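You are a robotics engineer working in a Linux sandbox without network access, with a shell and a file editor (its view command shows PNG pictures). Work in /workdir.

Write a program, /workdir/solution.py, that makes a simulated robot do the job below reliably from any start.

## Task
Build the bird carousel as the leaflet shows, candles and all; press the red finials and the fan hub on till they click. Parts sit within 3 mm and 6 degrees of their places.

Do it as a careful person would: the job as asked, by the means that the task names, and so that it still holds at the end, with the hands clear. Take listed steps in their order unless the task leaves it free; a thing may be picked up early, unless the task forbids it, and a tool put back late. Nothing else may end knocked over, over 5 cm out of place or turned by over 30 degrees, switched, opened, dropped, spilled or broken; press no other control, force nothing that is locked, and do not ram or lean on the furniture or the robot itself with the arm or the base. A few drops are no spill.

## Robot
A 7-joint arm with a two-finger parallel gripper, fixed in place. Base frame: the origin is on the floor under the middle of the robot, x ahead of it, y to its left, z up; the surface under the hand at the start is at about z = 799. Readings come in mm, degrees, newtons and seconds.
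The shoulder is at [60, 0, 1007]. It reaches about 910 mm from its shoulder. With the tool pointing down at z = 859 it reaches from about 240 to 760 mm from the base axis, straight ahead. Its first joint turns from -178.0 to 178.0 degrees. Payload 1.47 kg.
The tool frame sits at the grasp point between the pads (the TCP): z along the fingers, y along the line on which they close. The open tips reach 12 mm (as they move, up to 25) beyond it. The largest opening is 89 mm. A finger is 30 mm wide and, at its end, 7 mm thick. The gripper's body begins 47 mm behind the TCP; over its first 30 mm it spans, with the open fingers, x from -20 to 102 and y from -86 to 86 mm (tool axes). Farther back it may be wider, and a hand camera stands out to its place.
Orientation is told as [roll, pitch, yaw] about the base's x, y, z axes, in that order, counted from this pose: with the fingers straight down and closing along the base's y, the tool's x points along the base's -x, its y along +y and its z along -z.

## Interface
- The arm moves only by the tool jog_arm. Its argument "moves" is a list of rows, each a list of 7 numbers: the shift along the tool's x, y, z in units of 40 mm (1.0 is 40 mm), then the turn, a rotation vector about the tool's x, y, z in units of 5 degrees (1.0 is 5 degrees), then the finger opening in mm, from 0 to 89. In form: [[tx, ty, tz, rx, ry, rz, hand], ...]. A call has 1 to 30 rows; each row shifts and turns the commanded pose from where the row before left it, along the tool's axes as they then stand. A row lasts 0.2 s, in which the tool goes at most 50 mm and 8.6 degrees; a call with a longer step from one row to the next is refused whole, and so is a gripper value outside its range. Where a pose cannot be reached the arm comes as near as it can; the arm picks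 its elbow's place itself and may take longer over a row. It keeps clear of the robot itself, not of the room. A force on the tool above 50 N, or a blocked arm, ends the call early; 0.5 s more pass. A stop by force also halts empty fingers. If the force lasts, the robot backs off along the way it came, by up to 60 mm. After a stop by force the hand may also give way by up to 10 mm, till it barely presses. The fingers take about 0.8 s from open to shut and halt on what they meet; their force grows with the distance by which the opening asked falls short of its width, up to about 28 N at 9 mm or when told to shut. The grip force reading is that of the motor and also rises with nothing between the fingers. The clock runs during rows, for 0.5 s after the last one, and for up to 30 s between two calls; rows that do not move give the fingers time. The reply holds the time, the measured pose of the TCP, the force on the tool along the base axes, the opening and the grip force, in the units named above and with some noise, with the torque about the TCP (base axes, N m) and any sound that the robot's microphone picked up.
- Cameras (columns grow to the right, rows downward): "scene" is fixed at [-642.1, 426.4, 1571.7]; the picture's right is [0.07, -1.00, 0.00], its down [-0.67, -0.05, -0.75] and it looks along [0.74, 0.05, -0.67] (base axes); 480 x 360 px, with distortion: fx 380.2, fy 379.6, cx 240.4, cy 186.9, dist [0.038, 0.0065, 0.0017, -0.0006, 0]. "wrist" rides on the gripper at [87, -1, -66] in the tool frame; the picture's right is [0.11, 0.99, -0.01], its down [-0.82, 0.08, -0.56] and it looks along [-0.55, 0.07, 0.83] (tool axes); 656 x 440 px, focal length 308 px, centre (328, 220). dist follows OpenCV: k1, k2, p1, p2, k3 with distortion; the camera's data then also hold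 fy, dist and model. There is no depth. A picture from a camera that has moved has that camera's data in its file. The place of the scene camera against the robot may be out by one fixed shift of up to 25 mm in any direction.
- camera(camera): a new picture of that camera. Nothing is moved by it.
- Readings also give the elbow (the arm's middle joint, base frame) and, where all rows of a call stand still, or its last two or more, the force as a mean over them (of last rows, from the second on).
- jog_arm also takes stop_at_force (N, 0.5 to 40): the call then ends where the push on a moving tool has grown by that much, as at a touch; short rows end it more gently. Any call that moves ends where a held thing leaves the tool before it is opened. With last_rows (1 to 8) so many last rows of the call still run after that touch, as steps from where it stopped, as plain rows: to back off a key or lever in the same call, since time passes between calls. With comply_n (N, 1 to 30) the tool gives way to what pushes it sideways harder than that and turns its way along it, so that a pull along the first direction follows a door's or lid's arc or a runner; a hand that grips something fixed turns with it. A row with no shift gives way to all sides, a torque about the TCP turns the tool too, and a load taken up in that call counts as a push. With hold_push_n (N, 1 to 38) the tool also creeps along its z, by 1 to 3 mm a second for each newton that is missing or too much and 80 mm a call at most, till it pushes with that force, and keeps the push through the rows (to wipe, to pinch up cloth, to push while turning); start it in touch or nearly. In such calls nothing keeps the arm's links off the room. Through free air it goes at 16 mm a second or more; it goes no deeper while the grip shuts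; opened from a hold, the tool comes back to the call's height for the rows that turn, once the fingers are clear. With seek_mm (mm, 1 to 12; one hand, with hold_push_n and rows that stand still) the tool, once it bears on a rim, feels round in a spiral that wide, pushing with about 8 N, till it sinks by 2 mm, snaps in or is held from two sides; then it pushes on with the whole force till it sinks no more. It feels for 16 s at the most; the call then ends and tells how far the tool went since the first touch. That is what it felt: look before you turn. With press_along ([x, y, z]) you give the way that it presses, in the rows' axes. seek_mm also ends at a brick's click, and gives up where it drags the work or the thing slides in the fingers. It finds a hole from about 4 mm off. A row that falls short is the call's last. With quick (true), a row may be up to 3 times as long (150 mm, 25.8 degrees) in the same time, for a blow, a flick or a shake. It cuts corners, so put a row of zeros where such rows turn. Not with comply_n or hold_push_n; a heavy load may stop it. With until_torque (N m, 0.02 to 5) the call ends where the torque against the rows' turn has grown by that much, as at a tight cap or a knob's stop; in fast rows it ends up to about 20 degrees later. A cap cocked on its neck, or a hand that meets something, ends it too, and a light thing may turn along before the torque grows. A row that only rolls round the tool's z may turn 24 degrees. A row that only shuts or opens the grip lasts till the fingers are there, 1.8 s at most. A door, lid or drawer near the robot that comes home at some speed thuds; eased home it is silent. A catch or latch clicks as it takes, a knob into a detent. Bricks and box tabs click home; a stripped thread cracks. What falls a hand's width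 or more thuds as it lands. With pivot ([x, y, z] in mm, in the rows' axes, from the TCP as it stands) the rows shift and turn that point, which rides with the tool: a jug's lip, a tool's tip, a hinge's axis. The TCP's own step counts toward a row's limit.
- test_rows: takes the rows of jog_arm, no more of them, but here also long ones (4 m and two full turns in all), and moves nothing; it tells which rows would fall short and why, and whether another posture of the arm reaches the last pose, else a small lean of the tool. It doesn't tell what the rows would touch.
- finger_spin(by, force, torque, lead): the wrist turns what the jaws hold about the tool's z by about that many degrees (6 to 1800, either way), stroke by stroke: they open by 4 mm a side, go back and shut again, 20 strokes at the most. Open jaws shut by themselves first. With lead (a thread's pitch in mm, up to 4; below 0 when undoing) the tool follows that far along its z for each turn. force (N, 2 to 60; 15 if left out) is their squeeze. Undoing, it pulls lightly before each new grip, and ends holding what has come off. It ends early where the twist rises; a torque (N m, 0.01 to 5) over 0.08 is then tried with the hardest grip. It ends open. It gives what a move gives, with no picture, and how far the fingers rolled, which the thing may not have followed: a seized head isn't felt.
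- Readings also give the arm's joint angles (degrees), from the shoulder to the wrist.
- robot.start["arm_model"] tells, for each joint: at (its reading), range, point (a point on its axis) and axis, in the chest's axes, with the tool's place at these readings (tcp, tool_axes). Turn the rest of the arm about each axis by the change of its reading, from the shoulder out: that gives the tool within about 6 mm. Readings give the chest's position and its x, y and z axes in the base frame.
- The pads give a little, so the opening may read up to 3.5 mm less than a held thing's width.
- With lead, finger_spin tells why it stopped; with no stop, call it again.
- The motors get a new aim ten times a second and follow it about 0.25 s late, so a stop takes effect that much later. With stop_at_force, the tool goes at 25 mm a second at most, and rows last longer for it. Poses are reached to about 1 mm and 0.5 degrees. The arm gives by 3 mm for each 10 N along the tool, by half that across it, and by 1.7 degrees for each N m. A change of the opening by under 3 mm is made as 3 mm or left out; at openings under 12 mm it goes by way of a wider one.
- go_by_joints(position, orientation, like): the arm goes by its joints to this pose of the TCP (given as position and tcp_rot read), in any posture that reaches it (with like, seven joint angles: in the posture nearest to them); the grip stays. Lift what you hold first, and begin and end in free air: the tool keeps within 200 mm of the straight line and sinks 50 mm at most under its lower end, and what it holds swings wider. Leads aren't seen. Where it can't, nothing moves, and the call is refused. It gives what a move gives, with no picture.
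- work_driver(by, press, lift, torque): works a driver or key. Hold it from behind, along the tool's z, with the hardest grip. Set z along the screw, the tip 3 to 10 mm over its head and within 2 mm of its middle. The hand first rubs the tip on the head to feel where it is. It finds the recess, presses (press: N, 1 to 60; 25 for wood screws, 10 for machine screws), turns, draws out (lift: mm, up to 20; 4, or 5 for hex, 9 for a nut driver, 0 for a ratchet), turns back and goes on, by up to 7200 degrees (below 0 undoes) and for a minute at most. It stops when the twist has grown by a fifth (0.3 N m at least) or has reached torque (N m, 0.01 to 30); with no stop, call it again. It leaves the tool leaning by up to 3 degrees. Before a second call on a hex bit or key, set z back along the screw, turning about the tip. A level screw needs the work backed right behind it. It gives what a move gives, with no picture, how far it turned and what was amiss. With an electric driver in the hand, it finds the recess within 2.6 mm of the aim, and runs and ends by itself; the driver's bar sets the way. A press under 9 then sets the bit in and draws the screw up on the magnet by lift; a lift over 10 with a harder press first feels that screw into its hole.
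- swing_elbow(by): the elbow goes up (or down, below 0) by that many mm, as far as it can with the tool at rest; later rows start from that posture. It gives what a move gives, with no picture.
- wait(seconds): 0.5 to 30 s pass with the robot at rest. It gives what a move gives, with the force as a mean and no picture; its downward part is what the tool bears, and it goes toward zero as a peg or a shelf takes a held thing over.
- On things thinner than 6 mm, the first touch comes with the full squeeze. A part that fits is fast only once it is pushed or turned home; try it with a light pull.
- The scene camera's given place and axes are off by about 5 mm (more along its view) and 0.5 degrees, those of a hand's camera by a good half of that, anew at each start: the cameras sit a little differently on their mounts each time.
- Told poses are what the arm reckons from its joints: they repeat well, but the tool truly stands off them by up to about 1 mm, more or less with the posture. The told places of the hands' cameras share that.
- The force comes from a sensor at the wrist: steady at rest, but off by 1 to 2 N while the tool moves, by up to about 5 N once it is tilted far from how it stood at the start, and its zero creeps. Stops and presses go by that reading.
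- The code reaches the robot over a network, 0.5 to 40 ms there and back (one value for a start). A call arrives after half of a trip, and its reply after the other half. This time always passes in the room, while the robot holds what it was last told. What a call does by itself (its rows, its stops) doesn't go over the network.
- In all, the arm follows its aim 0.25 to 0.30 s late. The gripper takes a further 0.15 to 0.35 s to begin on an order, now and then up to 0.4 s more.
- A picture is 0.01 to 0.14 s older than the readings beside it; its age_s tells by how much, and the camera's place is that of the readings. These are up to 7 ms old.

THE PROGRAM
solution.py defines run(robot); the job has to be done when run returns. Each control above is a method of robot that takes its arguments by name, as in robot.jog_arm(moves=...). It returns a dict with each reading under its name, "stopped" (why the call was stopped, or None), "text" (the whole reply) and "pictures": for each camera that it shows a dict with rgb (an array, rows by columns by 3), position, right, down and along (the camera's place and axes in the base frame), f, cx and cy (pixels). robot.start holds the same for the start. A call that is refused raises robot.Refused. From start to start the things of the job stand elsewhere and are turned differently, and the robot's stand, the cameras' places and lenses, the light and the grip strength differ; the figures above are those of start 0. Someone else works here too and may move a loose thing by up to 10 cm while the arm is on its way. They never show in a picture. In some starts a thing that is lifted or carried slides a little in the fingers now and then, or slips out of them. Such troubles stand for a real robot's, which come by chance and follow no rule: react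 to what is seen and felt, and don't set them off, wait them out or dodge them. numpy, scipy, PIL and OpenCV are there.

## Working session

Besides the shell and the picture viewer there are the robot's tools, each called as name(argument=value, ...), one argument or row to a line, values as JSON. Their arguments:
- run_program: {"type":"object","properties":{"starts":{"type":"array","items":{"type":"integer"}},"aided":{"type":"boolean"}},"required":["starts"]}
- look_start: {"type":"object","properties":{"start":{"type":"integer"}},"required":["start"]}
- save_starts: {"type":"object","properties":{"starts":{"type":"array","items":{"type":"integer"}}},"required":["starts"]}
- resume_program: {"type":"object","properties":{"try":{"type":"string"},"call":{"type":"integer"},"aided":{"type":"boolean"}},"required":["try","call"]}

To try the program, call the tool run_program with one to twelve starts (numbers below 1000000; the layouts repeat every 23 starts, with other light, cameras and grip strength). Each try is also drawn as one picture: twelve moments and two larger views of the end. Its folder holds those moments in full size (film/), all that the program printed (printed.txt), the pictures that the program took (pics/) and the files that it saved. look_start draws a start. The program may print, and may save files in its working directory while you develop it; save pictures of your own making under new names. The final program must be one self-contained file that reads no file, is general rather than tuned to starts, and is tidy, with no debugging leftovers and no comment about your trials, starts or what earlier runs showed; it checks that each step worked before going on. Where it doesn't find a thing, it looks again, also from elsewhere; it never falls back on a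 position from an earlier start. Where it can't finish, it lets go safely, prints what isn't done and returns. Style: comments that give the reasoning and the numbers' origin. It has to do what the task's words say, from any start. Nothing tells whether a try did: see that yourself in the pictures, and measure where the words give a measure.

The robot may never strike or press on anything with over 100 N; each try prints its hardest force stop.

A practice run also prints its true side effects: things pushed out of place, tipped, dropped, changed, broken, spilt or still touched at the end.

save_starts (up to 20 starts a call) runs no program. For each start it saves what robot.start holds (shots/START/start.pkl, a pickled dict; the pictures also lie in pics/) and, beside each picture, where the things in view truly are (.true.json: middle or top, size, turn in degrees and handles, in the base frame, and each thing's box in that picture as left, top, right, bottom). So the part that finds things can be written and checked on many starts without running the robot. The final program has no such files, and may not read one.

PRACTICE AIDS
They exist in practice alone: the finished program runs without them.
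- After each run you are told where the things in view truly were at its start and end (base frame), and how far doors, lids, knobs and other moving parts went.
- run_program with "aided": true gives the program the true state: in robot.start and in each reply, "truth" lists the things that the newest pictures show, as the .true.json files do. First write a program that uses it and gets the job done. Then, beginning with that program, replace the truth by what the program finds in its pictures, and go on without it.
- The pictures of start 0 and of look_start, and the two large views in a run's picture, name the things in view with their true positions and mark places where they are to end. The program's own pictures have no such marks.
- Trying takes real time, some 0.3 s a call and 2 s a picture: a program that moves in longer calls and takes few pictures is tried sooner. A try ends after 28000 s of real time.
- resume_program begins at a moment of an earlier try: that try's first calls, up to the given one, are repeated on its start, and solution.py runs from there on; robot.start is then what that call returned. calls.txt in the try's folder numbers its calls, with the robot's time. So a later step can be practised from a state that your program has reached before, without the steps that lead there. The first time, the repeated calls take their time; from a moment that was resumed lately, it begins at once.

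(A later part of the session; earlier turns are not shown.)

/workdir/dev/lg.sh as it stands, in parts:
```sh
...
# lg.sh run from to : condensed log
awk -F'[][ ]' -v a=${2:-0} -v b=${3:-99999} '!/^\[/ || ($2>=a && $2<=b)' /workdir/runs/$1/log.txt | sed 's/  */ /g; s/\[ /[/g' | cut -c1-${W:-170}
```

```bash
cd /workdir && cat src/e_arm.py dev/hooks.py dev/x_run.py dev/ed.py dev/ev.sh
```

```text
# ---------------------------------------------------------------------------------------------
# The arm
# ---------------------------------------------------------------------------------------------

FINGERS_DOWN = np.diag([-1.0, 1, -1])           # the tool's axes at roll, pitch and yaw 0


class Trouble(Exception):
    """A step did not work out; the caller looks again and decides how to go on."""


class Kinematics:
    """The arm's own model, for judging poses before going there."""

    def __init__(self, start):
        model, chest = start['arm_model'], pose(np.transpose(start['chest axes']), start['chest position'])
        self.zero, self.limits = np.array(model['at']), np.transpose(model['range'])
        self.points, self.axes = apply(chest, model['point']), unit(model['axis'] @ chest[:3, :3].T)
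        self.crosses = np.cross(np.eye(3), self.axes[:, None])
        self.tool = chest @ frame(model['tool_axes'][2], model['tool_axes'][0], model['tcp'])
        self.shoulder = self.points[0]

    def forward(self, joints):
        """For rows of joint angles: the tool poses, a point on each joint's axis, and the axes."""
        turned = np.radians(joints - self.zero)[..., None, None]
        chain = np.tile(np.eye(4), (len(joints), 7, 1, 1))
        chain[..., :3, :3] += np.sin(turned) * self.crosses + (1 - np.cos(turned)) * (self.crosses @ self.crosses)
        chain[..., :3, 3] = self.points - (chain[..., :3, :3] @ self.points[..., None])[..., 0]
        for j in range(1, 7):
            chain[:, j] = chain[:, j - 1] @ chain[:, j]
        points, axes = ((chain[..., :3, :3] @ v[..., None])[..., 0] for v in (self.points, self.axes))
        return chain[:, 6] @ self.tool, points + chain[..., :3, 3], axes

    def solve(self, tools, seeds):
        """Joint angles for each tool pose, and whether they reach it. The third joint keeps its seed."""
        tools, joints = np.asarray(tools), np.zeros((len(tools), 7)) + seeds
        for _ in range(30):
            now, points, axes = self.forward(joints)
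            # Lengths are scaled by 300 mm, about one link, to weigh as much as radians.
            error = np.c_[(tools - now)[:, :3, 3] / 300,
                          Rotation.from_matrix(tools[:, :3, :3] @ now[:, :3, :3].swapaxes(1, 2)).as_rotvec()]
            J = np.concatenate([np.cross(axes, now[:, None, :3, 3] - points) / 300, axes], 2)
            J[:, 2] = 0
            step = np.degrees(J @ np.linalg.solve(J.swapaxes(1, 2) @ J + 1e-3 * np.eye(6), error[..., None]))[..., 0]
            step *= 25 / np.maximum(np.abs(step).max(1, keepdims=True), 25)
            before, joints = joints, np.clip(joints + step, self.limits[0] + 6, self.limits[1] - 6)
            if np.abs(joints - before).max() < 0.05:
                break
        return joints, norm(error) < 0.004

    def strain(self, joints):
        """A cost for coming near a joint's limit, a straight elbow or a straight wrist."""
        spare = np.minimum(joints - self.limits[0], self.limits[1] - joints)
        near = np.concatenate([spare / 25, joints[..., 3:4] / 40, np.abs(joints[..., 5:6]) / 20], -1)
        return 4 * np.sum(np.clip(1 - near, 0, 1) ** 2, -1) + np.clip(np.abs(joints[..., 4]) - 90, 0, 90) / 90

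    def follow(self, tools):
        """The easiest posture that reaches each of a few nearby poses: (cost, joints for each)."""
        facing = bearing(apply(tools[0], -250 * Z) - self.shoulder)
        seeds = [(facing, 0, 0, 100, 0, 70, roll) for roll in (-115, 0, 115)]
        firsts, reached = self.solve([tools[0]] * 3, seeds)
        best = np.inf, None
        for first in np.unique(firsts[reached].round(), axis=0):
            joints, reached = self.solve(tools, first)
            if reached.all() and np.abs(joints - first).max() < 70 and self.strain(joints).max() < best[0]:
                best = self.strain(joints).max(), joints
        return best


class Arm:
    """The robot's controls, in terms of poses. `tool` is the measured pose, `aim` the commanded one."""

    def __init__(self, robot):
        self.robot, self.opening, self.clicks = robot, WIDE_OPEN, 0
        self.note(robot.start)
        self.aim, self.mount, self.pictures = self.tool, np.eye(4), 0
        self.picture()

    def note(self, reply):
        rotation = Rotation.from_euler('xyz', reply['tcp_rot'], degrees=True).as_matrix() @ FINGERS_DOWN
        self.tool, self.joints = pose(rotation, reply['position']), np.array(reply['joint angles'])
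        self.gap, self.force = reply['finger_gap'], np.array(reply['ft_force'])
        heard = str(reply.get('heard'))         # a push fit that comes off again pops
        self.clicks += heard.count('click') + heard.count('snap') - heard.count('pop')
        return reply['stopped']

    def picture(self):
        """A picture of the hand camera. Its told place on the tool is kept as a running mean."""
        picture = self.robot.camera(camera='wrist')['pictures']['wrist']
        self.pictures += 1
        self.mount = between(self.mount, inv(self.tool) @ told_camera(picture), 1 / self.pictures)
        return picture

    def jog(self, *path, step=15, rest=0, **options):
        """Move in straight lines through the poses, `step` mm a row. Returns why it stopped, if it did."""
        marks = [self.aim]
        for there in path:
            distance, degrees = apart(marks[-1], there)
            count = 1 + int(max(distance / step, degrees / 6))
            marks += [between(marks[-1], there, k / count) for k in range(1, count + 1)]
        marks += marks[-1:] * rest
        steps = [inv(a) @ b for a, b in zip(marks, marks[1:])]
        rows = [np.r_[T[:3, 3] / 40, np.degrees(rotvec(T)) / 5, self.opening].tolist() for T in steps]
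        for k in range(0, len(rows), 30):
            stopped = self.note(self.robot.jog_arm(moves=rows[k:k + 30], **options))
            if stopped:
                self.aim = self.tool
                return stopped
        # Under load the tool stays behind its aim; without a load that means the pose was out of reach.
        self.aim = marks[-1] if max(apart(self.tool, marks[-1])) < 2 + norm(self.force) else self.tool
        return None

    def move(self, *path, step=15):
        """Like jog, where nothing should be in the way; it ends at rest."""
        stopped = self.jog(*path, step=step, rest=1)
        if not stopped and max(apart(self.tool, path[-1])) > 2:
            self.aim = self.tool
            stopped = self.jog(path[-1], step=step, rest=1)
        if stopped or max(apart(self.tool, path[-1])) > 3:
            raise Trouble(stopped or 'the arm fell short of a pose')

    def swing_to(self, way, joints):
        """Go by the joints to the last pose of `way`; a way that the robot refuses is gone in halves."""
        angles = Rotation.from_matrix(way[-1][:3, :3] @ FINGERS_DOWN).as_euler('xyz', degrees=True)
        try:
            stopped = self.note(self.robot.go_by_joints(position=way[-1][:3, 3].tolist(), orientation=angles.tolist(),
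                                                        like=joints[-1].tolist())) or self.jog(rest=1)
        except self.robot.Refused:
            if len(way) < 6:
                return self.move(*way)
            half = len(way) // 2
            self.swing_to(way[:half], joints[:half])
            return self.swing_to(way[half:], joints[half:])
        self.aim = self.tool
        if stopped:
            raise Trouble(stopped)

    def line_up(self, tool, point):
        """Go to a pose so that `point` (in the tool frame) is within about 0.3 mm of its place.

        The arm's aim moves in steps of 1 mm and 0.5 degrees, coarser than a peg's play; a step of
        lean about the TCP makes up for the fraction of a millimetre.
        """
        self.move(tool, step=8)
        target = apply(tool, point)
        for _ in range(2):
            if norm((target - apply(self.tool, point))[:2]) < 0.35:
                break
            options = []
            for a, b in itertools.product((-0.5, 0, 0.5), repeat=2):
                T = about(self.tool[:3, 3], turn(X, a) @ turn(Y, b)) @ self.tool
                miss = target - apply(T, point)
                options.append((norm((miss - miss.round())[:2]) + 0.15 * apart(T, tool)[1], shift(miss.round()) @ T))
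            self.aim = self.tool        # so that the rows are those whole steps
            self.move(cheapest(options))

    def push(self, force, done):
        """Push straight down till done() or till the force is reached, then ease off. Returns done().

        The joints give like springs, which also swings the tool aside; each step takes that back.
        """
        start, idle = self.tool, self.force[2]

        def straight():
            return shift((self.tool - start)[2, 3] * Z) @ start

        for _ in range(10 + force // 2):
            if done() or self.force[2] - idle > force:
                break
            if self.jog(shift(-2 * Z) @ straight() @ inv(self.tool) @ self.aim):
                break
            print('push', (self.tool - start)[:3, 3], self.force, self.clicks)
        self.jog(straight(), step=3)
        return done()

    def grip(self, opening):
        self.opening = float(np.clip(opening, 0, WIDE_OPEN))
        self.jog(rest=3)


# ======================= DEV HOOKS =======================
import pickle as _pk, time as _time, traceback as _tb, builtins as _bi
np.set_printoptions(suppress=True, precision=2, linewidth=200)
cv2.setNumThreads(1)
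_LOG = open('log.txt', 'w'); _T0 = _time.time(); _N = [0, 0.0]
def print(*a, **k): _bi.print('[%d %.0fs]' % tuple(_N), *a, file=_LOG, flush=True)
def _p(T): return '%s z%s yaw %.1f' % (T[:3, 3], T[:3, 2].round(3), bearing(T[:3, 0]))
class _Robot:
    def __init__(s, r): s.r = r; s.start = r.start; s.Refused = r.Refused; s.calls = []; s.truth = None
    def __getattr__(s, name):
        def f(**k):
            _N[0] += 1
            try: d = getattr(s.r, name)(**k)
            except s.r.Refused as e: print("REFUSED", name, e); s.calls.append((_N[0], "refused", k, {})); raise
            _N[1] = d.get('time', _N[1]); s.truth = d.get('truth', s.truth)
            s.calls.append((_N[0], name, k, {x: y for x, y in d.items() if x != 'pictures'}))
            extra = [l for l in d.get('text', '').split('\n') if l and l.split(':')[0] not in ('time', 'position', 'tcp_rot', 'ft_force', 'mean force', 'torque', 'finger_gap', 'finger_force', 'joint angles', 'elbow', 'chest position', 'chest axes', 'stops so far', "joints allow a turn about the tool's z of") and 'changed by as much' not in l]
            if extra and name != 'camera': print('   TEXT', name, ' | '.join(extra)[:300])
            return d
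        return f
def _state(b): return dict(scale=b.scale, err=b.mount_error, table=b.table, edge=b.edge, clutter=b.clutter, mount=b.arm.mount, bodies=[(x.kind, x.pose, x in b.built) for x in b.bodies])
_cal = calibrate
def calibrate(*a):
    r = _cal(*a); print('calibrate', len(a[2]), _p(r[0]), 'scale %.4f' % r[1], r[2][:3, 3], np.degrees(rotvec(r[2])), 'match %.2f' % r[3]); return r
def _bgr(lab): return np.clip(cv2.cvtColor(lab.astype(np.float32), cv2.COLOR_Lab2BGR) * 255, 0, 255).astype(np.uint8)
def _overlay(view, body, others, text, size=300):
    uv = view.project(apply(body.pose, view.contour(body, others)[0])); U = uv
    if len(uv) < 2: uv = np.array([[0, 0], [656, 440.]])
    c = (uv.min(0) + uv.max(0)) / 2; h = np.ptp(uv, axis=0).max() / 2 + 25; k = size / 2 / h
    M = -np.array([[k, 0, size / 2 - k * c[0]], [0, k, size / 2 - k * c[1]]]); M[:, 2] += size
    im = cv2.warpAffine(_bgr(view.lab), M, (size, size), flags=cv2.INTER_CUBIC)
    for p in U @ M[:, :2].T + M[:, 2]: cv2.circle(im, tuple(int(round(a * 16)) for a in p), 8, (0, 255, 0), -1, cv2.LINE_AA, 4)
    cv2.putText(im, text, (3, 14), 0, 0.45, (0, 0, 0), 3); cv2.putText(im, text, (3, 14), 0, 0.45, (255, 255, 255), 1)
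    return im
import sys as _sys
_fit = fit; _IMS = []
def fit(body, views, others, *a, **k):
    T, m = _fit(body, views, others, *a, **k)
    who = _sys._getframe(1).f_code.co_name
    if who in ('refit', 'confirm') or who == '<genexpr>' and _sys._getframe(2).f_code.co_name == 'refit' and (body.kind != 'bird' or m > 0.5):
        who = who.replace('<genexpr>', 'refit')
        D = T @ inv(body.pose); d = apply(D, body.middle) - body.middle; r = np.degrees(rotvec(D))
        if 'held' in who: d = d @ views[0].tool[:3, :3]; r = r @ views[0].tool[:3, :3]
        print('  ', who, body.kind, 'm %.2f' % m, 'd', d, 'r', r, '->', _p(T))
        for v in views[-2:]: _IMS.append((_N[0], body.kind, cv2.imencode('.jpg', _overlay(v, body.moved(T), others, '%d %s %s %.2f' % (_N[0], who, body.kind, m)))[1]))
    return T, m
_plan = Planner.plan
def _plan2(s, *a):
    t = _time.process_time(); r = _plan(s, *a)
    if _sys._getframe(2).f_code.co_name == 'onward': pass
    elif r: print('PLAN %.1fs' % (_time.process_time() - t), 'seat' if r.give.place.seat else 'ASIDE', 'grasp', _p(r.grasp.pose), 'w %.1f costs %.1f %.1f %.1f' % (r.grasp.width, r.grasp.cost, r.take.cost, r.give.cost), 'lean %.0f %.0f' % (angle(r.take.stops[0][:3, 2], -Z), angle(r.give.stops[0][:3, 2], -Z)), 'open %.0f' % (r.take.opening - r.grasp.width), r.take.joints[0].round(), r.give.joints[0].round())
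    else: print('PLAN none %.1fs' % (_time.process_time() - t))
    return r
Planner.plan = _plan2
_rh = Bench.refit_held; _HELD = []
def _rh2(b, v):
    h0, f0 = b.hold, b.first_hold; m = _rh(b, v); _HELD.append((_N[0], b.held.kind, f0, b.hold, b.arm.gap, m))
    D = b.hold @ inv(h0); c = apply(h0, b.held.shape.low[2] * Z)
    print('held', b.held.kind, 'm %.2f' % m, 'gap', b.arm.gap, 'foot', apply(D, c) - c, 'r', np.degrees(rotvec(D)), 'SLID' if f0 is not b.first_hold else '')
    _IMS.append((_N[0], 'held', cv2.imencode('.jpg', _overlay(View(*v._args, b.mount_error), v.in_front[-1], [], '%d held %.2f' % (_N[0], m)))[1])); return m
Bench.refit_held = _rh2
_search = search
def search(kind, *a, **k):
    t = _time.process_time(); r = _search(kind, *a, **k)
    print('search', kind, 'r%d' % a[3].radius, '%.1fs' % (_time.process_time() - t), ['%.2f %s t%.0f' % (s, b.middle.round(), angle(b.pose[:3, 2], Z)) for s, b in r]); return r
_T_init = Trouble.__init__
def _ti(s, *a): _T_init(s, *a); print('TROUBLE', *a)
Trouble.__init__ = _ti
def _freeze(b):
    ix = {id(x): i for i, x in enumerate(b.bodies)}
    d = {k: v for k, v in b.__dict__.items() if k not in ('arm', 'kinematics', 'shapes', 'bodies', 'built', 'base', 'held', 'overview', 'taken_at')}
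    return dict(d=d, arm={k: v for k, v in b.arm.__dict__.items() if k != 'robot'}, kin=b.kinematics.__dict__, n=list(_N),
                seats=[x.seat for x in b.bodies], fast=[x.fast for x in b.bodies], bodies=[(x.kind, x.pose, ix.get(id(x.parent))) for x in b.bodies], built=[ix[id(x)] for x in b.built], held=ix.get(id(b.held)))
_View_init = View.__init__
def _vi(s, *a): _View_init(s, *a); s._args = a[:3]
View.__init__ = _vi
_saved = [None]
def _snap(b):
    print('SNAP'); _pk.dump(_freeze(b), open('snap%d.pkl' % _N[0], 'wb'))
    if _saved[0] is not b.overview: _saved[0] = b.overview; _pk.dump([v._args for v in b.overview], open('overview%d.pkl' % _N[0], 'wb'))
_adv = Job.advance
def _adv2(b, kind):
    if b.base is not None: _snap(b)
    _adv(b, kind)
Job.advance = _adv2
def _thaw(folder, n, r):
    import glob
    f = _pk.load(open('%s/snap%d.pkl' % (folder, n), 'rb'))
    b = Job.__new__(Job); b.gone = []; b.stale = False; b.lean = b.idle = 0; b.taken_at = None; b.__dict__.update(f['d']); b.arm = Arm.__new__(Arm); b.arm.__dict__.update(f['arm']); b.arm.robot = r
    b.kinematics = Kinematics.__new__(Kinematics); b.kinematics.__dict__.update(f['kin']); _N[:] = f['n']
    b.shapes = {k: Shape(v, b.scale) for k, v in SOLIDS.items()}; b.bodies = [Body(k, b.shapes[k], frame(T[:3, 2], T[:3, 0], T[:3, 3])) for k, T, _ in f['bodies']]
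    for x, (_, _, p) in zip(b.bodies, f['bodies']): x.parent = None if p is None else b.bodies[p]
    for i, x in enumerate(b.bodies): x.seat = f['seats'][i] if 'seats' in f else x.parent and inv(x.parent.pose) @ x.pose
    for x, k in zip(b.bodies, f.get('fast', ())): x.fast = k
    b.built = [b.bodies[i] for i in f['built']]; b.base = b.built[0]; b.held = None if f['held'] is None else b.bodies[f['held']]
    ov = max(k for k in (int(g.split('overview')[-1][:-4]) for g in glob.glob(folder + '/overview*.pkl')) if k <= n)
    b.overview = [View(*a, b.mount_error) for a in _pk.load(open('%s/overview%d.pkl' % (folder, ov), 'rb'))]
    return b
def run(robot):
    r=_Robot(robot); b=_thaw(*RESUME,r) if RESUME else Job(r)
    try: b.build(); b.finish()
    except Exception: print(_tb.format_exc()); _bi.print('CRASH')
    _bi.print('todo',{k:b.to_do(k) for k in PARTS if b.to_do(k)}, _N)
    print('real',_time.time()-_T0,'cpu',_time.process_time())
    _pk.dump(r.calls,open('calls.pkl','wb')); _pk.dump(_IMS,open('ims.pkl','wb')); _pk.dump(_HELD,open('held.pkl','wb')); _snap(b)
def sub(p,a,b):
    p='/workdir/'+p; s=open(p).read(); assert s.count(a)>=1,(p,a); open(p,'w').write(s.replace(a,b))
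def cut(p,a,b,new):
    p='/workdir/'+p; s=open(p).read(); i=s.index(a); j=s.index(b,i) if b else len(s); open(p,'w').write(s[:i]+new+s[j:])
#!/bin/bash
# ev.sh run [from to] : main events
awk -F'[][ ]' -v a=${2:-0} -v b=${3:-99999} '/^\[/ && ($2>=a && $2<=b) || /Error/' /workdir/runs/$1/log.txt | grep -E "TROUBLE|Traceback|Error|INSPECT|thud|pop|SLID|shove end${P:+|$P}" | sed 's/  */ /g; s/\[ /[/g' | cut -c1-${W:-130} | uniq
```

```bash
cd /workdir && cat src/f_plan.py src/b_kit.py
```

```text
# ---------------------------------------------------------------------------------------------
# Planning: which grasp, and which way, leave the hand enough room
# ---------------------------------------------------------------------------------------------

Pinch = collections.namedtuple('Pinch', 'point axis width depth cost roll', defaults=(0, 0))
Grasp = collections.namedtuple('Grasp', 'pose settled width cost')      # the tool on the part, before and after closing
Place = collections.namedtuple('Place', 'pose cost seat', defaults=(0, None))       # a pose for the part
Visit = collections.namedtuple('Visit', 'cost place opening stops joints')  # stops: there, behind it, above it
Plan = collections.namedtuple('Plan', 'cost grasp take give')

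# Where a part may be pinched; depth is how far the tips should reach past the point. A vane's stem
# may also be pinched askew: the pads roll it onto its nearer flats, or hold it across its diagonal.
PINCHES = {
    'turntable': [Pinch(146.5 * Z, Y, 5.9, 6), Pinch(115 * Z, Y, 5.9, 10, 1), Pinch(74 * Z, Y, 14.8, 10, 0.5)],
    'bird': [Pinch(BREAST, Y, 16.8, 9)],
    'candle': [Pinch(42 * Z, Y, 12.8, 12)],
    'pillar': [Pinch(98 * Z, Y, 15.8, 18), Pinch(75 * Z, Y, 15.8, 12, 0.5)],
    'bridge': [Pinch(24 * X + 8 * Z, Y, 22, 6), Pinch(38 * X + 8 * Z, Y, 22, 6, 1)],
    'finial': [Pinch(12.5 * Z, Y, 18.6, 7)],
    'hub': [Pinch(11 * Z, Y, 48, 8)],
    'vane': [Pinch(STEM + 3.85 * Z, Y, 9.7, 8), Pinch(3 * X + 10 * Z, Y, 9.7, 8, 3)]
    + [Pinch(STEM + x * X, Z, 12.3, 4, 0.5) for x in (6.5, 8.5, 10.5)]
    + [Pinch(STEM + x * X, apply(turn(X, roll), Y), stem_width(roll), 5, 3 + 2 * (x < 0), settled - roll)
       for roll, settled, x in ((-20, 0, 0), (18, 0, 0), (35, 0, 0), (35, 0, -12), (52, 52, 1), (70, 90, 8))]}
# Further pinches, good only for turning a part over: beak to tail, top to underside, or by the peg.
# A fallen bird lies with its tail on the table, so there the pinch is askew, to keep both fingers level.
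TURNING_PINCHES = {
    'bird': [Pinch(0.6 * X + 31 * Z, unit((43, 0, 8)), 43.8, 6, 1)]
    + [Pinch(1.6 * side * Y + 31.3 * Z, unit((43, 9 * side, 8)), 43.6, 5.5, 2) for side in (-1, 1)],
    'bridge': [Pinch(5.5 * Z + y * Y, Z, 11, 6, 1) for y in (-7, 7)],
    'vane': [Pinch(-10 * Z, X, 5.6, 6)]}
# The turns about its z that leave a part the same to the fingers.
ROUND = range(0, 360, 15)
SAME_TO_HOLD = {'bird': (0,), 'bridge': (0, 180), 'vane': (0,)}

# Clearances at which the hand's boxes (plate, rib, knuckle, links, camera, housing, housing, wrist)
# and a carried part are comfortable. The farther from the tips, the less exactly they are known.
COMFORT = np.array([3.5, 4, 7, 9, 12, 14, 20, 25, 12])
TOO_TIGHT = 0.2         # share of those clearances below which a pose is ruled out
BACK_OFF = 65           # the hand looks at a part from this far behind the grasp
LIFT = 45               # clears the pegs of the rack and the board three times over


@functools.cache
def grasps_for(kind, shape, turning):
    """Every way of laying the pads over the pinch points that keeps the rest of the hand off the part."""
    grasps, scale = [], shape.scale
    for point, axis, width, depth, cost, roll in PINCHES[kind] + TURNING_PINCHES.get(kind, []) * turning:
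        # Less than 3 mm inside a pad's edge, a rounded part is squeezed out.
        for side, pitch, deep, along in itertools.product((1, -1), ROUND, {depth, (depth + 3) / 2, 3},
                                                          (0, -5, 5, -9, 9, -12, 12)):
            z = apply(turn(axis, pitch), np.cross(axis, X if axis[0] == 0 else Y))
            T = frame(z, np.cross(side * axis, z), point * scale) @ shift((along, 0, deep - tip_reach(width * scale)))
            if Room(shape.points, -np.inf).spare(T, width * scale + 1.2) > 0.1:
                blind = kind == 'vane' and T[0, 0] > 0      # the fingers hide the peg from the camera
                grasps.append(Grasp(T, about(point * scale, turn(X, roll)) @ T, width * scale,
                                    cost + 5.5 * (1 - deep / depth) ** 2 + abs(along / 8.5) ** 3 + 3 * blind))
    return grasps


def lean_cost(lean):
    """An upright hand is the most exact and has the most room; one that points upward is of no use here."""
    return np.where(lean < 93, (lean / 50) ** 2, np.inf)


def squeeze(spare):
    """The cost of having only this share of the comfortable clearances."""
    return np.where(spare > TOO_TIGHT, 1.2 / np.clip(spare, TOO_TIGHT, 1.5) - 0.8, np.inf)


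class Room:
    """The table and a cloud of points that the hand must keep clear of."""

    def __init__(self, points, table):
        self.points, self.table = points, table

    def near(self, point, radius):
        return Room(self.points[norm(self.points - point) < radius], self.table)

    def heights(self, tools, low, high):
        """How far each box in the tool frame stays above the table, for one tool pose or many."""
        up = tools[..., 2, :3].copy()
        up[..., 1] = -np.abs(up[..., 1])        # the boxes stand for whichever finger is lower
        return up @ (low + high).T / 2 - np.abs(up) @ (high - low).T / 2 + tools[..., 2, 3:] - self.table

    def spare(self, tool, opening, load=None):
        """The hand's least clearance as a share of what is comfortable; `load` is a box in the tool frame."""
        low, high = hand_boxes(opening, load)
        gaps = self.heights(tool, low, high)
        if gaps.min() > 0:
            x, y, z = np.float32(apply(inv(tool), self.points).T)
            y = np.abs(y)       # the hand is the same on both sides

            def outside(a, b):
                return np.max([a[0] - x, x - b[0], a[1] - y, y - b[1], a[2] - z, z - b[2]], 0)

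            close = outside(low.min(0), high.max(0)) < 45
            x, y, z = x[close], y[close], z[close]
            gaps = np.minimum(gaps, outside(low.T[..., None], high.T[..., None]).min(1, initial=np.inf))
        return np.min(gaps / COMFORT[:len(gaps)])

    def tightness(self, tools, opening):
        """A cost for the tightest of these poses; infinite if the hand would touch something."""
        least = 1.5
        for tool in tools:
            least = min(least, self.spare(tool, opening))
            if least < TOO_TIGHT:
                break
        return squeeze(least)

    def clears_arm(self, links):
        """Whether the forearm and the wrist (at most 55 mm from their centre lines) stay clear."""
        spine = np.vstack([*np.linspace(links[:, 3], links[:, 4], 8), links[:, 6]])
        high = self.points[self.points[:, 2] > spine[:, 2].min() - 70]
        return spine[:, 2].min() > self.table + 75 and not np.any(cKDTree(spine).query(high)[0] < 70)


class Planner:
    """Weighs poses of the hand; `shunned` lists tool poses at which something has gone wrong."""

    def __init__(self, kinematics, room, shunned):
        self.kinematics, self.room, self.shunned = kinematics, room, shunned

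    def options(self, on_part, width, places):
        """The cheapest few hundred (cost with the table's nearness, cost without, place, tool pose)."""
        tools = np.array([place.pose for place in places]) @ on_part
        costs = lean_cost(angle(tools[:, :3, 2], -Z)) + [place.cost for place in places]
        costs += 3 * tools[:, 2, 1] ** 2 * (places[0].seat is None)     # a loose part may tip on the lower finger
        for other in self.shunned:
            unlike = angle(tools[:, :3, 2], other[:3, 2]) + np.abs(wrap(angle(tools[:, :3, 1], other[:3, 1]), 180))
            costs += 6 * (norm((tools - other)[:, :3, 3]) < 30) * np.exp(-(unlike / 25) ** 2)
        least = costs + squeeze(np.min(self.room.heights(tools, *hand_boxes(width + 4)) / COMFORT[:-1], 1))
        return [(least[k], costs[k], places[k], tools[k]) for k in np.argsort(least)[:300] if least[k] < np.inf]

    def visit(self, options, openings, rise, limit=np.inf):
        """The best of the options, or None. The hand must be free both along its fingers and up by `rise`."""
        ranked = []
        for least, cost, place, tool in options:
            if least >= limit:
                break
            if cost + self.room.tightness([tool], openings[0]) >= limit:
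                continue
            room = self.room.near(apply(tool, -150 * Z), 300)
            way = [tool @ shift(-back * Z) for back in (0, 15, 35, BACK_OFF)]
            tight = room.tightness(way + [shift(up * Z) @ tool for up in (20, LIFT, rise)], openings[0])
            if cost + tight < limit:
                # Wider jaws forgive more, so take the widest that costs little room.
                opening = max(o for o in openings if o == openings[0] or room.tightness(way, o) < tight + 0.3)
                stops = [tool, way[-1], shift(rise * Z) @ tool]
                ranked.append(Visit(cost + tight + 0.3 * (opening == openings[0]), place, opening, stops, None))
        best = None
        for option in sorted(ranked, key=lambda visit: visit.cost):
            if option.cost >= limit:
                break
            strain, joints = self.kinematics.follow(option.stops)
            if option.cost + strain < limit and self.room.clears_arm(self.kinematics.forward(joints)[1]):
                best = option._replace(cost=option.cost + strain, joints=joints)
                limit = best.cost - 0.2
        return best

    def to_give(self, on_part, width, places, rise, limit=np.inf):
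        return self.visit(self.options(on_part, width, places), width + np.array([4, 8]), rise, limit)

    def plan(self, grasps, starts, goals, rise):
        """A good Plan for bringing a part from one of the starts to one of the goals, or None."""
        downs = np.array([-start.pose[2, :3] for start in starts])
        leans = angle(np.array([grasp.pose[:3, 2] for grasp in grasps])[:, None], downs).min(1)
        costs = lean_cost(leans) + [grasp.cost for grasp in grasps]
        best, limit = None, np.inf
        for least, grasp in sorted(zip(costs, grasps), key=lambda entry: entry[0]):
            if least >= limit:
                break
            takes = self.options(grasp.pose, grasp.width, starts)
            gives = takes and self.options(grasp.settled, grasp.width, goals)
            take = gives and self.visit(takes, grasp.width + np.array([5, 10, 18]), LIFT, limit - grasp.cost - gives[0][0])
            give = take and self.to_give(grasp.settled, grasp.width, goals, rise, limit - grasp.cost - take.cost)
            if give:
                best = Plan(grasp.cost + take.cost + give.cost, grasp, take, give)
                # Only a clearly better plan is worth more search.
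                limit = best.cost - 0.15 * (best.cost - give.place.cost) - 0.2
        return best

    def raised(self, tool, joints, level):
        """The pose above `tool` at the given height, drawn towards the robot if need be, and its joints."""
        inward = unit((self.kinematics.shoulder - tool[:3, 3]) * (1, 1, 0))
        up = max(level - tool[2, 3], 0)
        tools = [shift(up * (Z + pull * inward)) @ tool for pull in (0, 0.3, 0.6, 1, -0.5)]
        solved, reached = self.kinematics.solve(tools, joints)
        strain = np.where(reached, self.kinematics.strain(solved), np.inf) + np.arange(5)
        return (tools[strain.argmin()], solved[strain.argmin()]) if reached.any() else (tool, joints)

    def route(self, start, end, opening, load):
        """The lowest clear way between two (tool, joints), or None: straight up, across by the joints, straight down."""
        high = Room(self.room.points + 25 * Z, self.room.table + 25)
        for level in self.room.table + np.arange(100, 501, 40):
            (first, a), (last, b) = self.raised(*start, level), self.raised(*end, level)
            joints = np.linspace(a, b, 3 + int(np.max(np.abs(b - a) / (2, 2, 3, 2, 4, 4, 8))))
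            tools, links, _ = self.kinematics.forward(joints)
            ramps = [between(*ramp, t) for ramp in ((start[0], first), (end[0], last)) for t in (0.3, 0.5, 0.75)]
            if (all(high.spare(tool, opening, load) > 1.2 for tool in tools) and self.room.clears_arm(links)
                    and all(self.room.spare(tool, opening) > 0.1 for tool in ramps)):
                # go_by_joints refuses a way that strays far from the straight line, so long arcs are split.
                sag = min(first[2, 3], last[2, 3]) - tools[:, 2, 3].min()
                pieces = 1 + int(max(np.abs(b - a)[:6].max() / 75, sag / 35))
                tools[-1] = last
                return first, [(tools[k], joints[k]) for k in np.array_split(np.arange(1, len(joints)), pieces)]
        return None


# ---------------------------------------------------------------------------------------------
# The kit. Sizes are those of a mid-sized kit, from outlines fitted to close-up pictures; a kit
# differs from them by one common factor, which is measured on the base. Each part's z points up
# in the finished carousel. Pegs have about 0.4 mm of play a side in their holes.
# ---------------------------------------------------------------------------------------------

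PLATE_TOP, SOCKET_TOP = 18.0, 31.0              # above the base's underside
CUPS = [66 * heading(a) for a in (50, 130, 230, 310)]
SOCKETS = [64 * X, -64 * X]                     # the bridge's end holes are as far apart
DISC_TOP, PIN_TOP, COLLAR_TOP, SPINDLE_TOP = 24.0, 33.3, 139.0, 151.3   # above the turntable's foot
PINS = [29 * Y, -29 * Y]
PILLAR_FOOT, PILLAR_SHOULDER, PILLAR_TOP = 12.0, 107.0, 127.0
BRIDGE_TOP, HUB_TOP, FINIAL_TOP, VANE_PEG = 11.0, 18.0, 25.0, 13.3
HUB_HOLE = 16.0                                 # radius at which the six square holes lie
STEM = np.array([15.5, 0, 6.15])                # the middle of a vane's stem
BREAST = np.array([1.0, 0, 22])                 # where a bird is widest
TAIL = np.array([-20.0, 0, 27])
RACK_TOP, BOARD_TOP = 17.0, 19.0                # the boards that hold the candles and the vanes
HOLES = {'rack': np.array([(x, y, 0) for x in (-93.5, -45.5, 2.5) for y in (-24, 24)]),
         'board': np.array([(x, y, 0) for x in (-72, 0, 72) for y in (-20, 20)])}


def ring(radius, at):
    """The rim of a hole in a flat face, as a disc without thickness."""
    return lathe([(radius, -0.01), (radius, 0.01)], at, 14)


def base_solids():
    def tube(outer, inner, at):
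        return [lathe([(outer, PLATE_TOP), (outer, SOCKET_TOP)], at, 14), ring(inner, at + SOCKET_TOP * Z)]

    solids = [lathe([(83.7, 0), (85.7, 2.5), (85.7, 12.8), (81.7, PLATE_TOP)], sides=56)]
    solids += tube(7.5, 3.2, 0 * X)
    for at in SOCKETS:
        solids += tube(8.5, 4.2, at)
    for at in CUPS:
        solids += tube(8.8, 6.7, at) + [ring(13.4, at + (PLATE_TOP + 0.7) * Z)]
    return solids


def turntable_solids():
    shaft = [(7.8, DISC_TOP), (5.3, 31.6), (5.3, 58.5), (7.4, 66.8), (7.4, 81), (4, 88.3), (2.95, 88.3),
             (2.95, 136.2), (3.7, 136.2), (3.7, COLLAR_TOP), (2.95, COLLAR_TOP), (2.95, 150), (1.8, SPINDLE_TOP)]
    pins = [lathe([(1.75, DISC_TOP), (1.75, 32.3), (0.9, PIN_TOP)], at, 8) for at in PINS]
    return [lathe([(2.8, 0), (2.8, 15.8)], sides=10), lathe([(41.8, 15.8), (41.8, DISC_TOP)], sides=40),
            lathe(shaft, sides=12)] + pins


def bird_solids():
    # Elliptic sections from tail to beak: x, bottom, top, half width.
    sections = [(-20.9, 25.9, 28.2, 2.9), (-16, 21.9, 28.2, 4.2), (-10, 17.8, 28.2, 5.9), (-4, 14.9, 29.7, 7.8),
                (2, 14.1, 31.5, 8.4), (7, 16.1, 34.2, 7.2), (11, 20, 38.8, 5.8), (15, 31.3, 38.8, 3.6),
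                (18, 33.7, 37.6, 2.5), (22.1, 34.5, 35.6, 0.6)]
    circle = [heading(a) for a in range(0, 360, 30)]
    body = [[(x, w * c, (low + high + (high - low) * s) / 2) for c, s, _ in circle] for x, low, high, w in sections]
    return [loft(body), lathe([(7.9, 0), (7.9, 13.9)], sides=16)]


def candle_solids():
    return [lathe([(5.4, 0), (6.4, 1), (6.4, 51.5), (2.4, 57.5)], sides=16)]


def pillar_solids():
    return [lathe([(2.8, 0), (3.8, 1), (3.8, PILLAR_FOOT), (7.9, PILLAR_FOOT), (7.9, 22.4), (6.7, 27), (7.9, 31.8),
                   (7.9, 87.5), (6.7, 92), (7.9, 96.8), (7.9, PILLAR_SHOULDER), (3.8, PILLAR_SHOULDER),
                   (3.8, 126), (2.8, PILLAR_TOP)], sides=14)]


def bridge_solids():
    holes = [ring(4.5, at + z * Z) for at in (*SOCKETS, 0 * X) for z in (0, BRIDGE_TOP)]
    return [block((-79, -11, 0), (79, 11, BRIDGE_TOP))] + holes


def finial_solids():
    return [lathe([(9.4, 0), (9.35, 6), (9, 15.5), (6, 20), (0.4, FINIAL_TOP)]), ring(4.2, 0 * Z)]


def hub_solids():
    low, high = (HUB_HOLE - 3.2, -3.2, HUB_TOP - 0.01), (HUB_HOLE + 3.2, 3.2, HUB_TOP + 0.01)
    holes = [block(low, high, turn(Z, 60 * k)) for k in range(6)]
    return [lathe([(24, 0), (24, HUB_TOP)], sides=32), ring(3.3, 0 * Z)] + holes


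def vane_solids():
    """The origin is where the peg leaves the stem; the blade lies along x, pitched by 30 degrees."""
    half = [(32.3, 7.1), (60, 18.1), (67.5, 20), (70.3, 19.2), (72, 16.9), (74.1, 13), (76.8, 7), (78, 2)]
    blade = prism([(x, -y) for x, y in half] + half[::-1], -1, 1, shift(6.2 * Z) @ turn(X, 30))
    return [block((-4.1, -4.85, 0), (35.8, 4.85, 12.3)), block((-2.8, -2.8, -VANE_PEG), (2.8, 2.8, 0)), blade]


def stem_width(roll):
    """The width of a vane's stem between pads that are rolled against its sides."""
    return 9.7 * np.abs(np.cos(np.radians(roll))) + 12.3 * np.abs(np.sin(np.radians(roll)))


SOLIDS = {'base': base_solids(), 'turntable': turntable_solids(), 'bird': bird_solids(),
          'candle': candle_solids(), 'pillar': pillar_solids(), 'bridge': bridge_solids(),
          'finial': finial_solids(), 'hub': hub_solids(), 'vane': vane_solids(),
          'rack': [block((-112.5, -42, 0), (112.5, 42, RACK_TOP))],
          'board': [block((-100, -56, 0), (100, 56, BOARD_TOP))]}


class Body:
    """A rigid thing of known shape, and where it is believed to be."""

    def __init__(self, kind, shape, T):
        self.kind, self.shape, self.pose = kind, shape, T
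        self.parent = self.seat = None      # what it has been built onto, and its proper pose on that
        self.fast = False                   # whether it has been heard to click home

    @property
    def middle(self):
        return apply(self.pose, self.shape.middle)

    @property
    def points(self):
        return apply(self.pose, self.shape.points)

    def moved(self, T):
        return Body(self.kind, self.shape, T)

    def hides(self, eye, points):
        back = inv(self.pose)
        return self.shape.hides(apply(back, eye), apply(back, points))


# ---------------------------------------------------------------------------------------------
# The hand, in the tool frame. Sizes are from the robot's description and its own pictures.
# ---------------------------------------------------------------------------------------------

WIDE_OPEN = 89


def tip_reach(opening):
    """How far the fingertips stand beyond the TCP; they swing on an arc (felt against a table)."""
    return float(np.interp(opening, (0, 8, 15, 30, 50, 70, 89), (24.3, 25, 25.2, 24.8, 22.8, 18.7, 12.4)))


def finger_boxes(opening):
    """(low, high) corners of one finger's plate, the rib on its back, its knuckle and its links."""
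    g, tip = opening / 2, tip_reach(opening)
    return [((-15, g, tip - 41), (15, g + 7.2, tip)), ((-8, g + 7, tip - 41), (8, g + 12, tip - 12)),
            ((-15, g + 1, tip - 60), (15, g + 24, tip - 38)), ((-19, 0, -80), (19, g + 42, tip - 56))]


def hand_boxes(opening, load=None):
    """Low and high corners of a finger, the camera, the gripper's housing, the wrist and a carried load."""
    rest = [((0, -24, -100), (108, 24, -47)), ((-20, -50, -80), (20, 50, -47)),
            ((-42, -58, -150), (60, 58, -75)), ((-48, -48, -290), (48, 48, -150))]
    return np.array(finger_boxes(opening) + rest + ([load] if load else []), np.float32).swapaxes(0, 1)
```

```bash
cd /workdir && ls runs | tail -8; W=170 P="PLAN [0-9]|search vane r(30|60|70)|took vane" dev/ev.sh 036_start14 780 | tail -40; echo; W=150 P="shove" dev/ev.sh 036_start16 | tail -22
```

```text
034_start12
035_start12
036_start13
036_start14
036_start15
036_start16
036_start17
036_start18
[929 1463s] search vane r30 1.8s ['0.78 [615. 14. 815.] t79']
[929 1463s] PLAN 0.2s ASIDE grasp [27.29 -22.19 6.27] z[-0.26 0.97 0. ] yaw -165.0 w 12.5 costs 0.8 1.4 1.1 lean 13 13 open 5 [4. 32. 0. 94. -11. 63. 78.] [4. 32. 0. 94. 
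[929 1463s] PLAN 2.7s ASIDE grasp [22.44 -22.13 6.27] z[0. 1. 0.] yaw 180.0 w 12.5 costs 0.8 2.9 10.3 lean 14 60 open 5 [-2. 36. 0. 87. 4. 71. 67.] [13. 31. 0. 143. 22. -
[937 1504s] took vane gap 13.2 width 12.5 off [0.14 0.31 -0.24]
[971 1544s] search vane r60 1.9s ['0.68 [653. 6. 815.] t79']
[983 1557s] search vane r30 1.9s ['0.71 [653. 6. 815.] t79']
[983 1557s] PLAN 0.1s ASIDE grasp [27.29 -22.19 6.27] z[-0.26 0.97 0. ] yaw -165.0 w 12.5 costs 0.8 1.6 1.2 lean 13 13 open 5 [2. 26. 0. 109. -4. 32. -47.] [2. 26. 0. 109
[983 1557s] PLAN 2.3s ASIDE grasp [26.52 -21.63 6.27] z[0. 1. 0.] yaw 180.0 w 12.5 costs 0.6 2.9 11.0 lean 14 60 open 5 [6. 32. 0. 97. -18. 51. -34.] [12. 31. 0. 144. 21.
[991 1599s] took vane gap 13.2 width 12.5 off [0.55 0.94 0.41]
[1019 1635s] search vane r60 2.6s ['0.74 [632. 16. 814.] t79']
[1031 1646s] search vane r30 1.9s ['0.74 [631. 16. 815.] t79']
[1031 1646s] PLAN 0.2s ASIDE grasp [27.29 -22.19 6.27] z[-0.26 0.97 0. ] yaw -165.0 w 12.5 costs 0.8 1.0 0.9 lean 13 13 open 10 [3. 22. 0. 115. -0. 29. -59.] [3. 22. 0. 1
[1031 1646s] PLAN 3.1s ASIDE grasp [21.77 -25.17 6.27] z[0.5 0.87 0. ] yaw -30.0 w 12.5 costs 6.7 1.6 7.0 lean 39 56 open 10 [16. 46. 0. 75. -33. 83. 151.] [7. 28. 0. 147
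[1040 1693s] took vane gap 13.2 width 12.5 off [-0.31 0.4 0.06]
[1072 1732s] search vane r60 2.0s ['0.76 [629. 25. 815.] t79']
[1084 1747s] search vane r30 2.0s ['0.74 [628. 25. 814.] t79']
[1084 1747s] PLAN 0.2s ASIDE grasp [29.48 -22.13 6.27] z[0. 1. 0.] yaw 180.0 w 12.5 costs 1.0 1.9 1.8 lean 14 14 open 5 [4. 20. 0. 118. -9. 29. -96.] [4. 20. 0. 118. -9. 
[1084 1747s] PLAN 2.3s ASIDE grasp [27.45 -23.71 6.27] z[0.26 0.97 0. ] yaw 165.0 w 12.5 costs 2.0 3.6 11.9 lean 25 59 open 5 [8. 21. 0. 118. -40. 32. -66.] [22. 32. 0. 1
[1092 1790s] took vane gap 13.6 width 12.5 off [-0.59 -0.04 -0.02]
[1120 1824s] search vane r60 2.0s ['0.70 [641. 8. 815.] t79']
[1132 1836s] search vane r30 2.0s ['0.74 [641. 8. 815.] t79']
[1132 1836s] PLAN 0.2s ASIDE grasp [27.29 -22.19 6.27] z[-0.26 0.97 0. ] yaw -165.0 w 12.5 costs 0.8 1.5 1.2 lean 13 13 open 5 [2. 24. 0. 112. -6. 32. -40.] [2. 24. 0. 11
[1132 1836s] PLAN 2.4s ASIDE grasp [27.45 -23.71 6.27] z[0.26 0.97 0. ] yaw 165.0 w 12.5 costs 2.0 2.6 11.9 lean 26 59 open 5 [10. 41. 0. 81. -23. 73. -24.] [22. 32. 0. 1
[1142 1879s] took vane gap 13.6 width 12.5 off [-0.91 0.89 -0.2 ]
[1170 1915s] search vane r60 2.1s ['0.80 [636. 25. 810.] t38']
[1182 1928s] search vane r30 2.0s ['0.78 [636. 25. 811.] t37']
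[1182 1928s] PLAN 5.7s seat grasp [13.51 -12.61 24.28] z[0.5 0.5 -0.71] yaw -18.3 w 15.3 costs 7.2 0.1 0.7 lean 18 30 open 18 [10. 32. 0. 95. -21. 59. 111.] [49. 0. 0. 12
[1190 1950s] took vane gap 16.0 width 15.3 off [0.45 0.13 -0.53]
[1213 2011s] search vane r60 1.9s ['0.82 [620. 19. 810.] t37']
[1225 2021s] search vane r30 1.8s ['0.83 [620. 18. 810.] t37']
[1225 2021s] PLAN 6.7s seat grasp [13.51 -12.61 24.28] z[0.5 0.5 -0.71] yaw -18.3 w 15.3 costs 7.2 0.1 0.7 lean 18 30 open 18 [-6. 31. 0. 96. 19. 62. -126.] [49. 0. 0. 12
[1233 2040s] took vane gap 11.6 width 15.3 off [0.6 0.38 -2.18]
[1235 2042s] held vane m 0.64 gap 11.6 foot [-2.16 -7.23 2.53] r [20.56 -0.22 13.88] SLID
[1242 2052s] held vane m 0.69 gap 11.2 foot [1.72 -3.01 -3.93] r [4.76 -0.28 3.79] SLID
[1242 2052s] TROUBLE a hub is not where it was
[1263 2113s] search vane r60 2.0s ['0.75 [620. 22. 810.] t37']
[1302 2154s] search vane r30 2.0s ['0.74 [620. 22. 810.] t37']
[1302 2154s] PLAN 3.8s seat grasp [14.93 0. 32.8 ] z[0.26 0. -0.97] yaw 0.0 w 9.9 costs 5.4 1.4 0.4 lean 34 15 open 10 [-8. 51. 0. 64. 23. 91. 131.] [49. 8. 0. 104. -2. 5
[1310 2172s] took vane gap 10.4 width 9.9 off [0.99 0.49 0.52]
[1353 2222s] INSPECT []

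[188 303s] INSPECT []
[305 474s] INSPECT []
[722 1099s] held vane m 0.70 gap 10.4 foot [0.62 0.63 1.06] r [-0.67 3.02 0.19] SLID
[837 1272s] shove down [-0.22 0.2 -0.12] [-20. 34.64 0. ]
[838 1274s] shove end [-8.42 13.9 0.58] [-1. -1. -1.1]
[873 1341s] shove down [0.03 0.81 0.38] [-20. 34.64 0. ]
[874 1344s] shove end [-12.47 20.71 1.08] [-1. -1.1 -0.4]
[908 1408s] shove down [-0.35 -0.26 -0.07] [-20. 34.64 0. ]
[909 1411s] shove end [-14.65 24.64 0.73] [-0.4 -3. 1.4]
[943 1480s] shove down [-0.19 0.14 0.43] [-10. 17.32 0. ]
[944 1482s] shove end [-9.49 17.14 0.83] [-0.9 -1.6 -1.1]
[978 1550s] shove down [-0.24 -0.03 -0.07] [-10. 17.32 0. ]
[979 1552s] shove end [-12.44 20.37 1.13] [-0.5 -1.2 -0.4]
[1100 1734s] INSPECT []
```

```bash
cd /workdir && cat dev/tr.py dev/calls.py dev/thaw.py; for s in 13 14 15 16 17 18; do echo S$s; grep -E "seated bird" runs/036_start$s/log.txt | sed 's/  */ /g' | awk '{print $1, $NF, $(NF-1)}' | tr '\n' ';'; echo; done
```

```text
# tr.py run word from to : true places of things whose name holds the word, whenever they change
import pickle,sys
last=None
for n,name,k,d in pickle.load(open('/workdir/runs/%s/calls.pkl'%sys.argv[1],'rb')):
    if int(sys.argv[3])<=n<=int(sys.argv[4]) and name=='camera' and 'truth' in d:
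        s=' | '.join('%s %s y%d t%d'%(t['name'].split()[-1][:4],[int(x) for x in t['centre']],t.get('yaw',0),t.get('tilt',0)) for t in d['truth'] if any(w in t['name'] for w in sys.argv[2].split(',')))
        if s and s!=last: print(n,s)
        last=s or last
import pickle,sys,numpy as np
np.set_printoptions(suppress=True,precision=1,linewidth=200)
C=pickle.load(open('/workdir/runs/%s/calls.pkl'%sys.argv[1],'rb'))
for n,name,k,d in C:
    if int(sys.argv[2])<=n<=int(sys.argv[3]) and name!='camera':
        m=np.array(k.get('moves',[[0]*7])); s='%d %s r%d %s pos%s rot%s J%s F%s g%s %s %s'%(n,name[:3],len(m),m.sum(0)[:6]*[40,40,40,5,5,5] if 'moves' in k else np.round(k['like']),d.get('position'),d.get('tcp_rot'),np.round(d.get('joint angles')),d.get('ft_force'),d.get('finger_gap'),d.get('heard',''),str(d.get('stopped') or '')[:60])
        print(' '.join(s.split()))
exec(open('/workdir/dev/common.py').read())
cv2.setNumThreads(1)
def thaw(folder,n=None):
    folder='/workdir/runs/'+folder
    ns=sorted(int(g.split('snap')[-1][:-4]) for g in glob.glob(folder+'/snap*.pkl'))
    n=ns[0] if n is None else ns[-1] if n<0 else n
    f = pickle.load(open('%s/snap%d.pkl' % (folder, n), 'rb'))
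    b = Job.__new__(Job); b.gone = []; b.stale = False; b.lean = b.idle = 0; b.taken_at = None; b.__dict__.update(f['d']); b.arm = Arm.__new__(Arm); b.arm.__dict__.update(f['arm'])
    b.kinematics = Kinematics.__new__(Kinematics); b.kinematics.__dict__.update(f['kin'])
    b.shapes = {k: Shape(v, b.scale) for k, v in SOLIDS.items()}; b.bodies = [Body(k, b.shapes[k], frame(T[:3, 2], T[:3, 0], T[:3, 3])) for k, T, _ in f['bodies']]
    for x, (_, _, p) in zip(b.bodies, f['bodies']): x.parent = None if p is None else b.bodies[p]
    for i, x in enumerate(b.bodies): x.seat = f['seats'][i] if 'seats' in f else x.parent and inv(x.parent.pose) @ x.pose
    b.built = [b.bodies[i] for i in f['built']]; b.base = b.built[0]; b.held = None if f['held'] is None else b.bodies[f['held']]
    ov = max(k for k in (int(g.split('overview')[-1][:-4]) for g in glob.glob(folder + '/overview*.pkl')) if k <= n)
    b.overview = [View(*a, b.mount_error) for a in pickle.load(open('%s/overview%d.pkl' % (folder, ov), 'rb'))]
    return b
def plan_view(b,mid=None,radius=420,k=2,text=''):
    mid=np.array([350,300,0.]) if mid is None else mid
    c=Chart(b.overview,b.on_table(mid)+12*Z,radius); im=cv2.resize(bgr(c.lab),None,fx=k,fy=k)
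    def dots(P,col):
        for p in c.project(P): cv2.circle(im,tuple(int((a+.5)*k) for a in p),0,col,-1)
    dots(b.clutter,(255,0,255))
    for x in b.bodies: dots(apply(x.pose,c.contour(x,None,1.0,False)[0]),(0,255,0))
    return label(im,text)
def run_views(run,b):
    """call number -> lazy View"""
    C=pickle.load(open('/workdir/runs/%s/calls.pkl'%run,'rb')); cams=[c[0] for c in C if c[1]=='camera']
    F=sorted(glob.glob('/workdir/runs/%s/pics/*wrist.png'%run),key=lambda f:int(f.split('/')[-1].split('_')[0]))[-len(cams):]
    def get(n):
        f=F[cams.index(n)]; p=json.load(open(f[:-4]+'.json')); p=p.get('camera',p) if isinstance(p.get('camera'),dict) else p; p['rgb']=cv2.imread(f)[...,::-1]
        gap=([89]+[c[3]['finger_gap'] for c in C if c[0]<n and 'finger_gap' in c[3]])[-1]
        return View(p,told_camera(p)@inv(b.arm.mount),gap,b.mount_error)
    return cams,get
S13
[142 0.34] -0.35;[207 1.05] -0.22;[223 0.71] -0.32;[223 1.27] -0.25;[344 0.86] -0.41;[344 0.79] -0.29;[747 -0.31] -0.36;[747 1.77] -0.28;
S14
[200 -2.43] -0.35;[231 ] 2.;[245 -2.64] -0.23;[245 2.09] -0.38;[362 -2.77] -0.3;[362 2.09] -0.36;[1353 -3.94] -0.4;[1353 0.22] -0.54;
S15
[150 -0.51] -0.18;[214 -0.13] -0.24;[230 -0.98] -0.19;[230 -1.02] -0.29;[347 -1.23] -0.22;[347 0.12] -0.43;[916 ] -1.1;[916 0.12] -0.46;
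S16
[111 1.12] -0.09;[172 0.03] -0.28;[188 0.57] -0.04;[188 0.55] -0.18;[305 0.06] -0.03;[305 0.25] -0.13;[1100 -0.13] -0.19;[1100 -1.24] -0.16;
S17
[116 5.23] -0.53;[121 5.19] -0.5;[125 4.95] -0.6;[129 5.49] -0.56;[160 1.09] 0.16;[226 2.63] -0.13;[242 ] -0.;[242 2.16] 0.01;[360 -0.44] -0.01;[360 2.03] -0.06;[855 0.13] -0.05;[855 ] 2.3;
S18
[141 -0.37] -0.2;[198 4.03] -0.24;[216 -0.18] -0.24;[216 4.44] -0.32;[340 -0.56] -0.23;[340 4.77] -0.38;[341 4.24] -0.36;[742 -1.31] -0.27;[742 4.11] -0.4;
```

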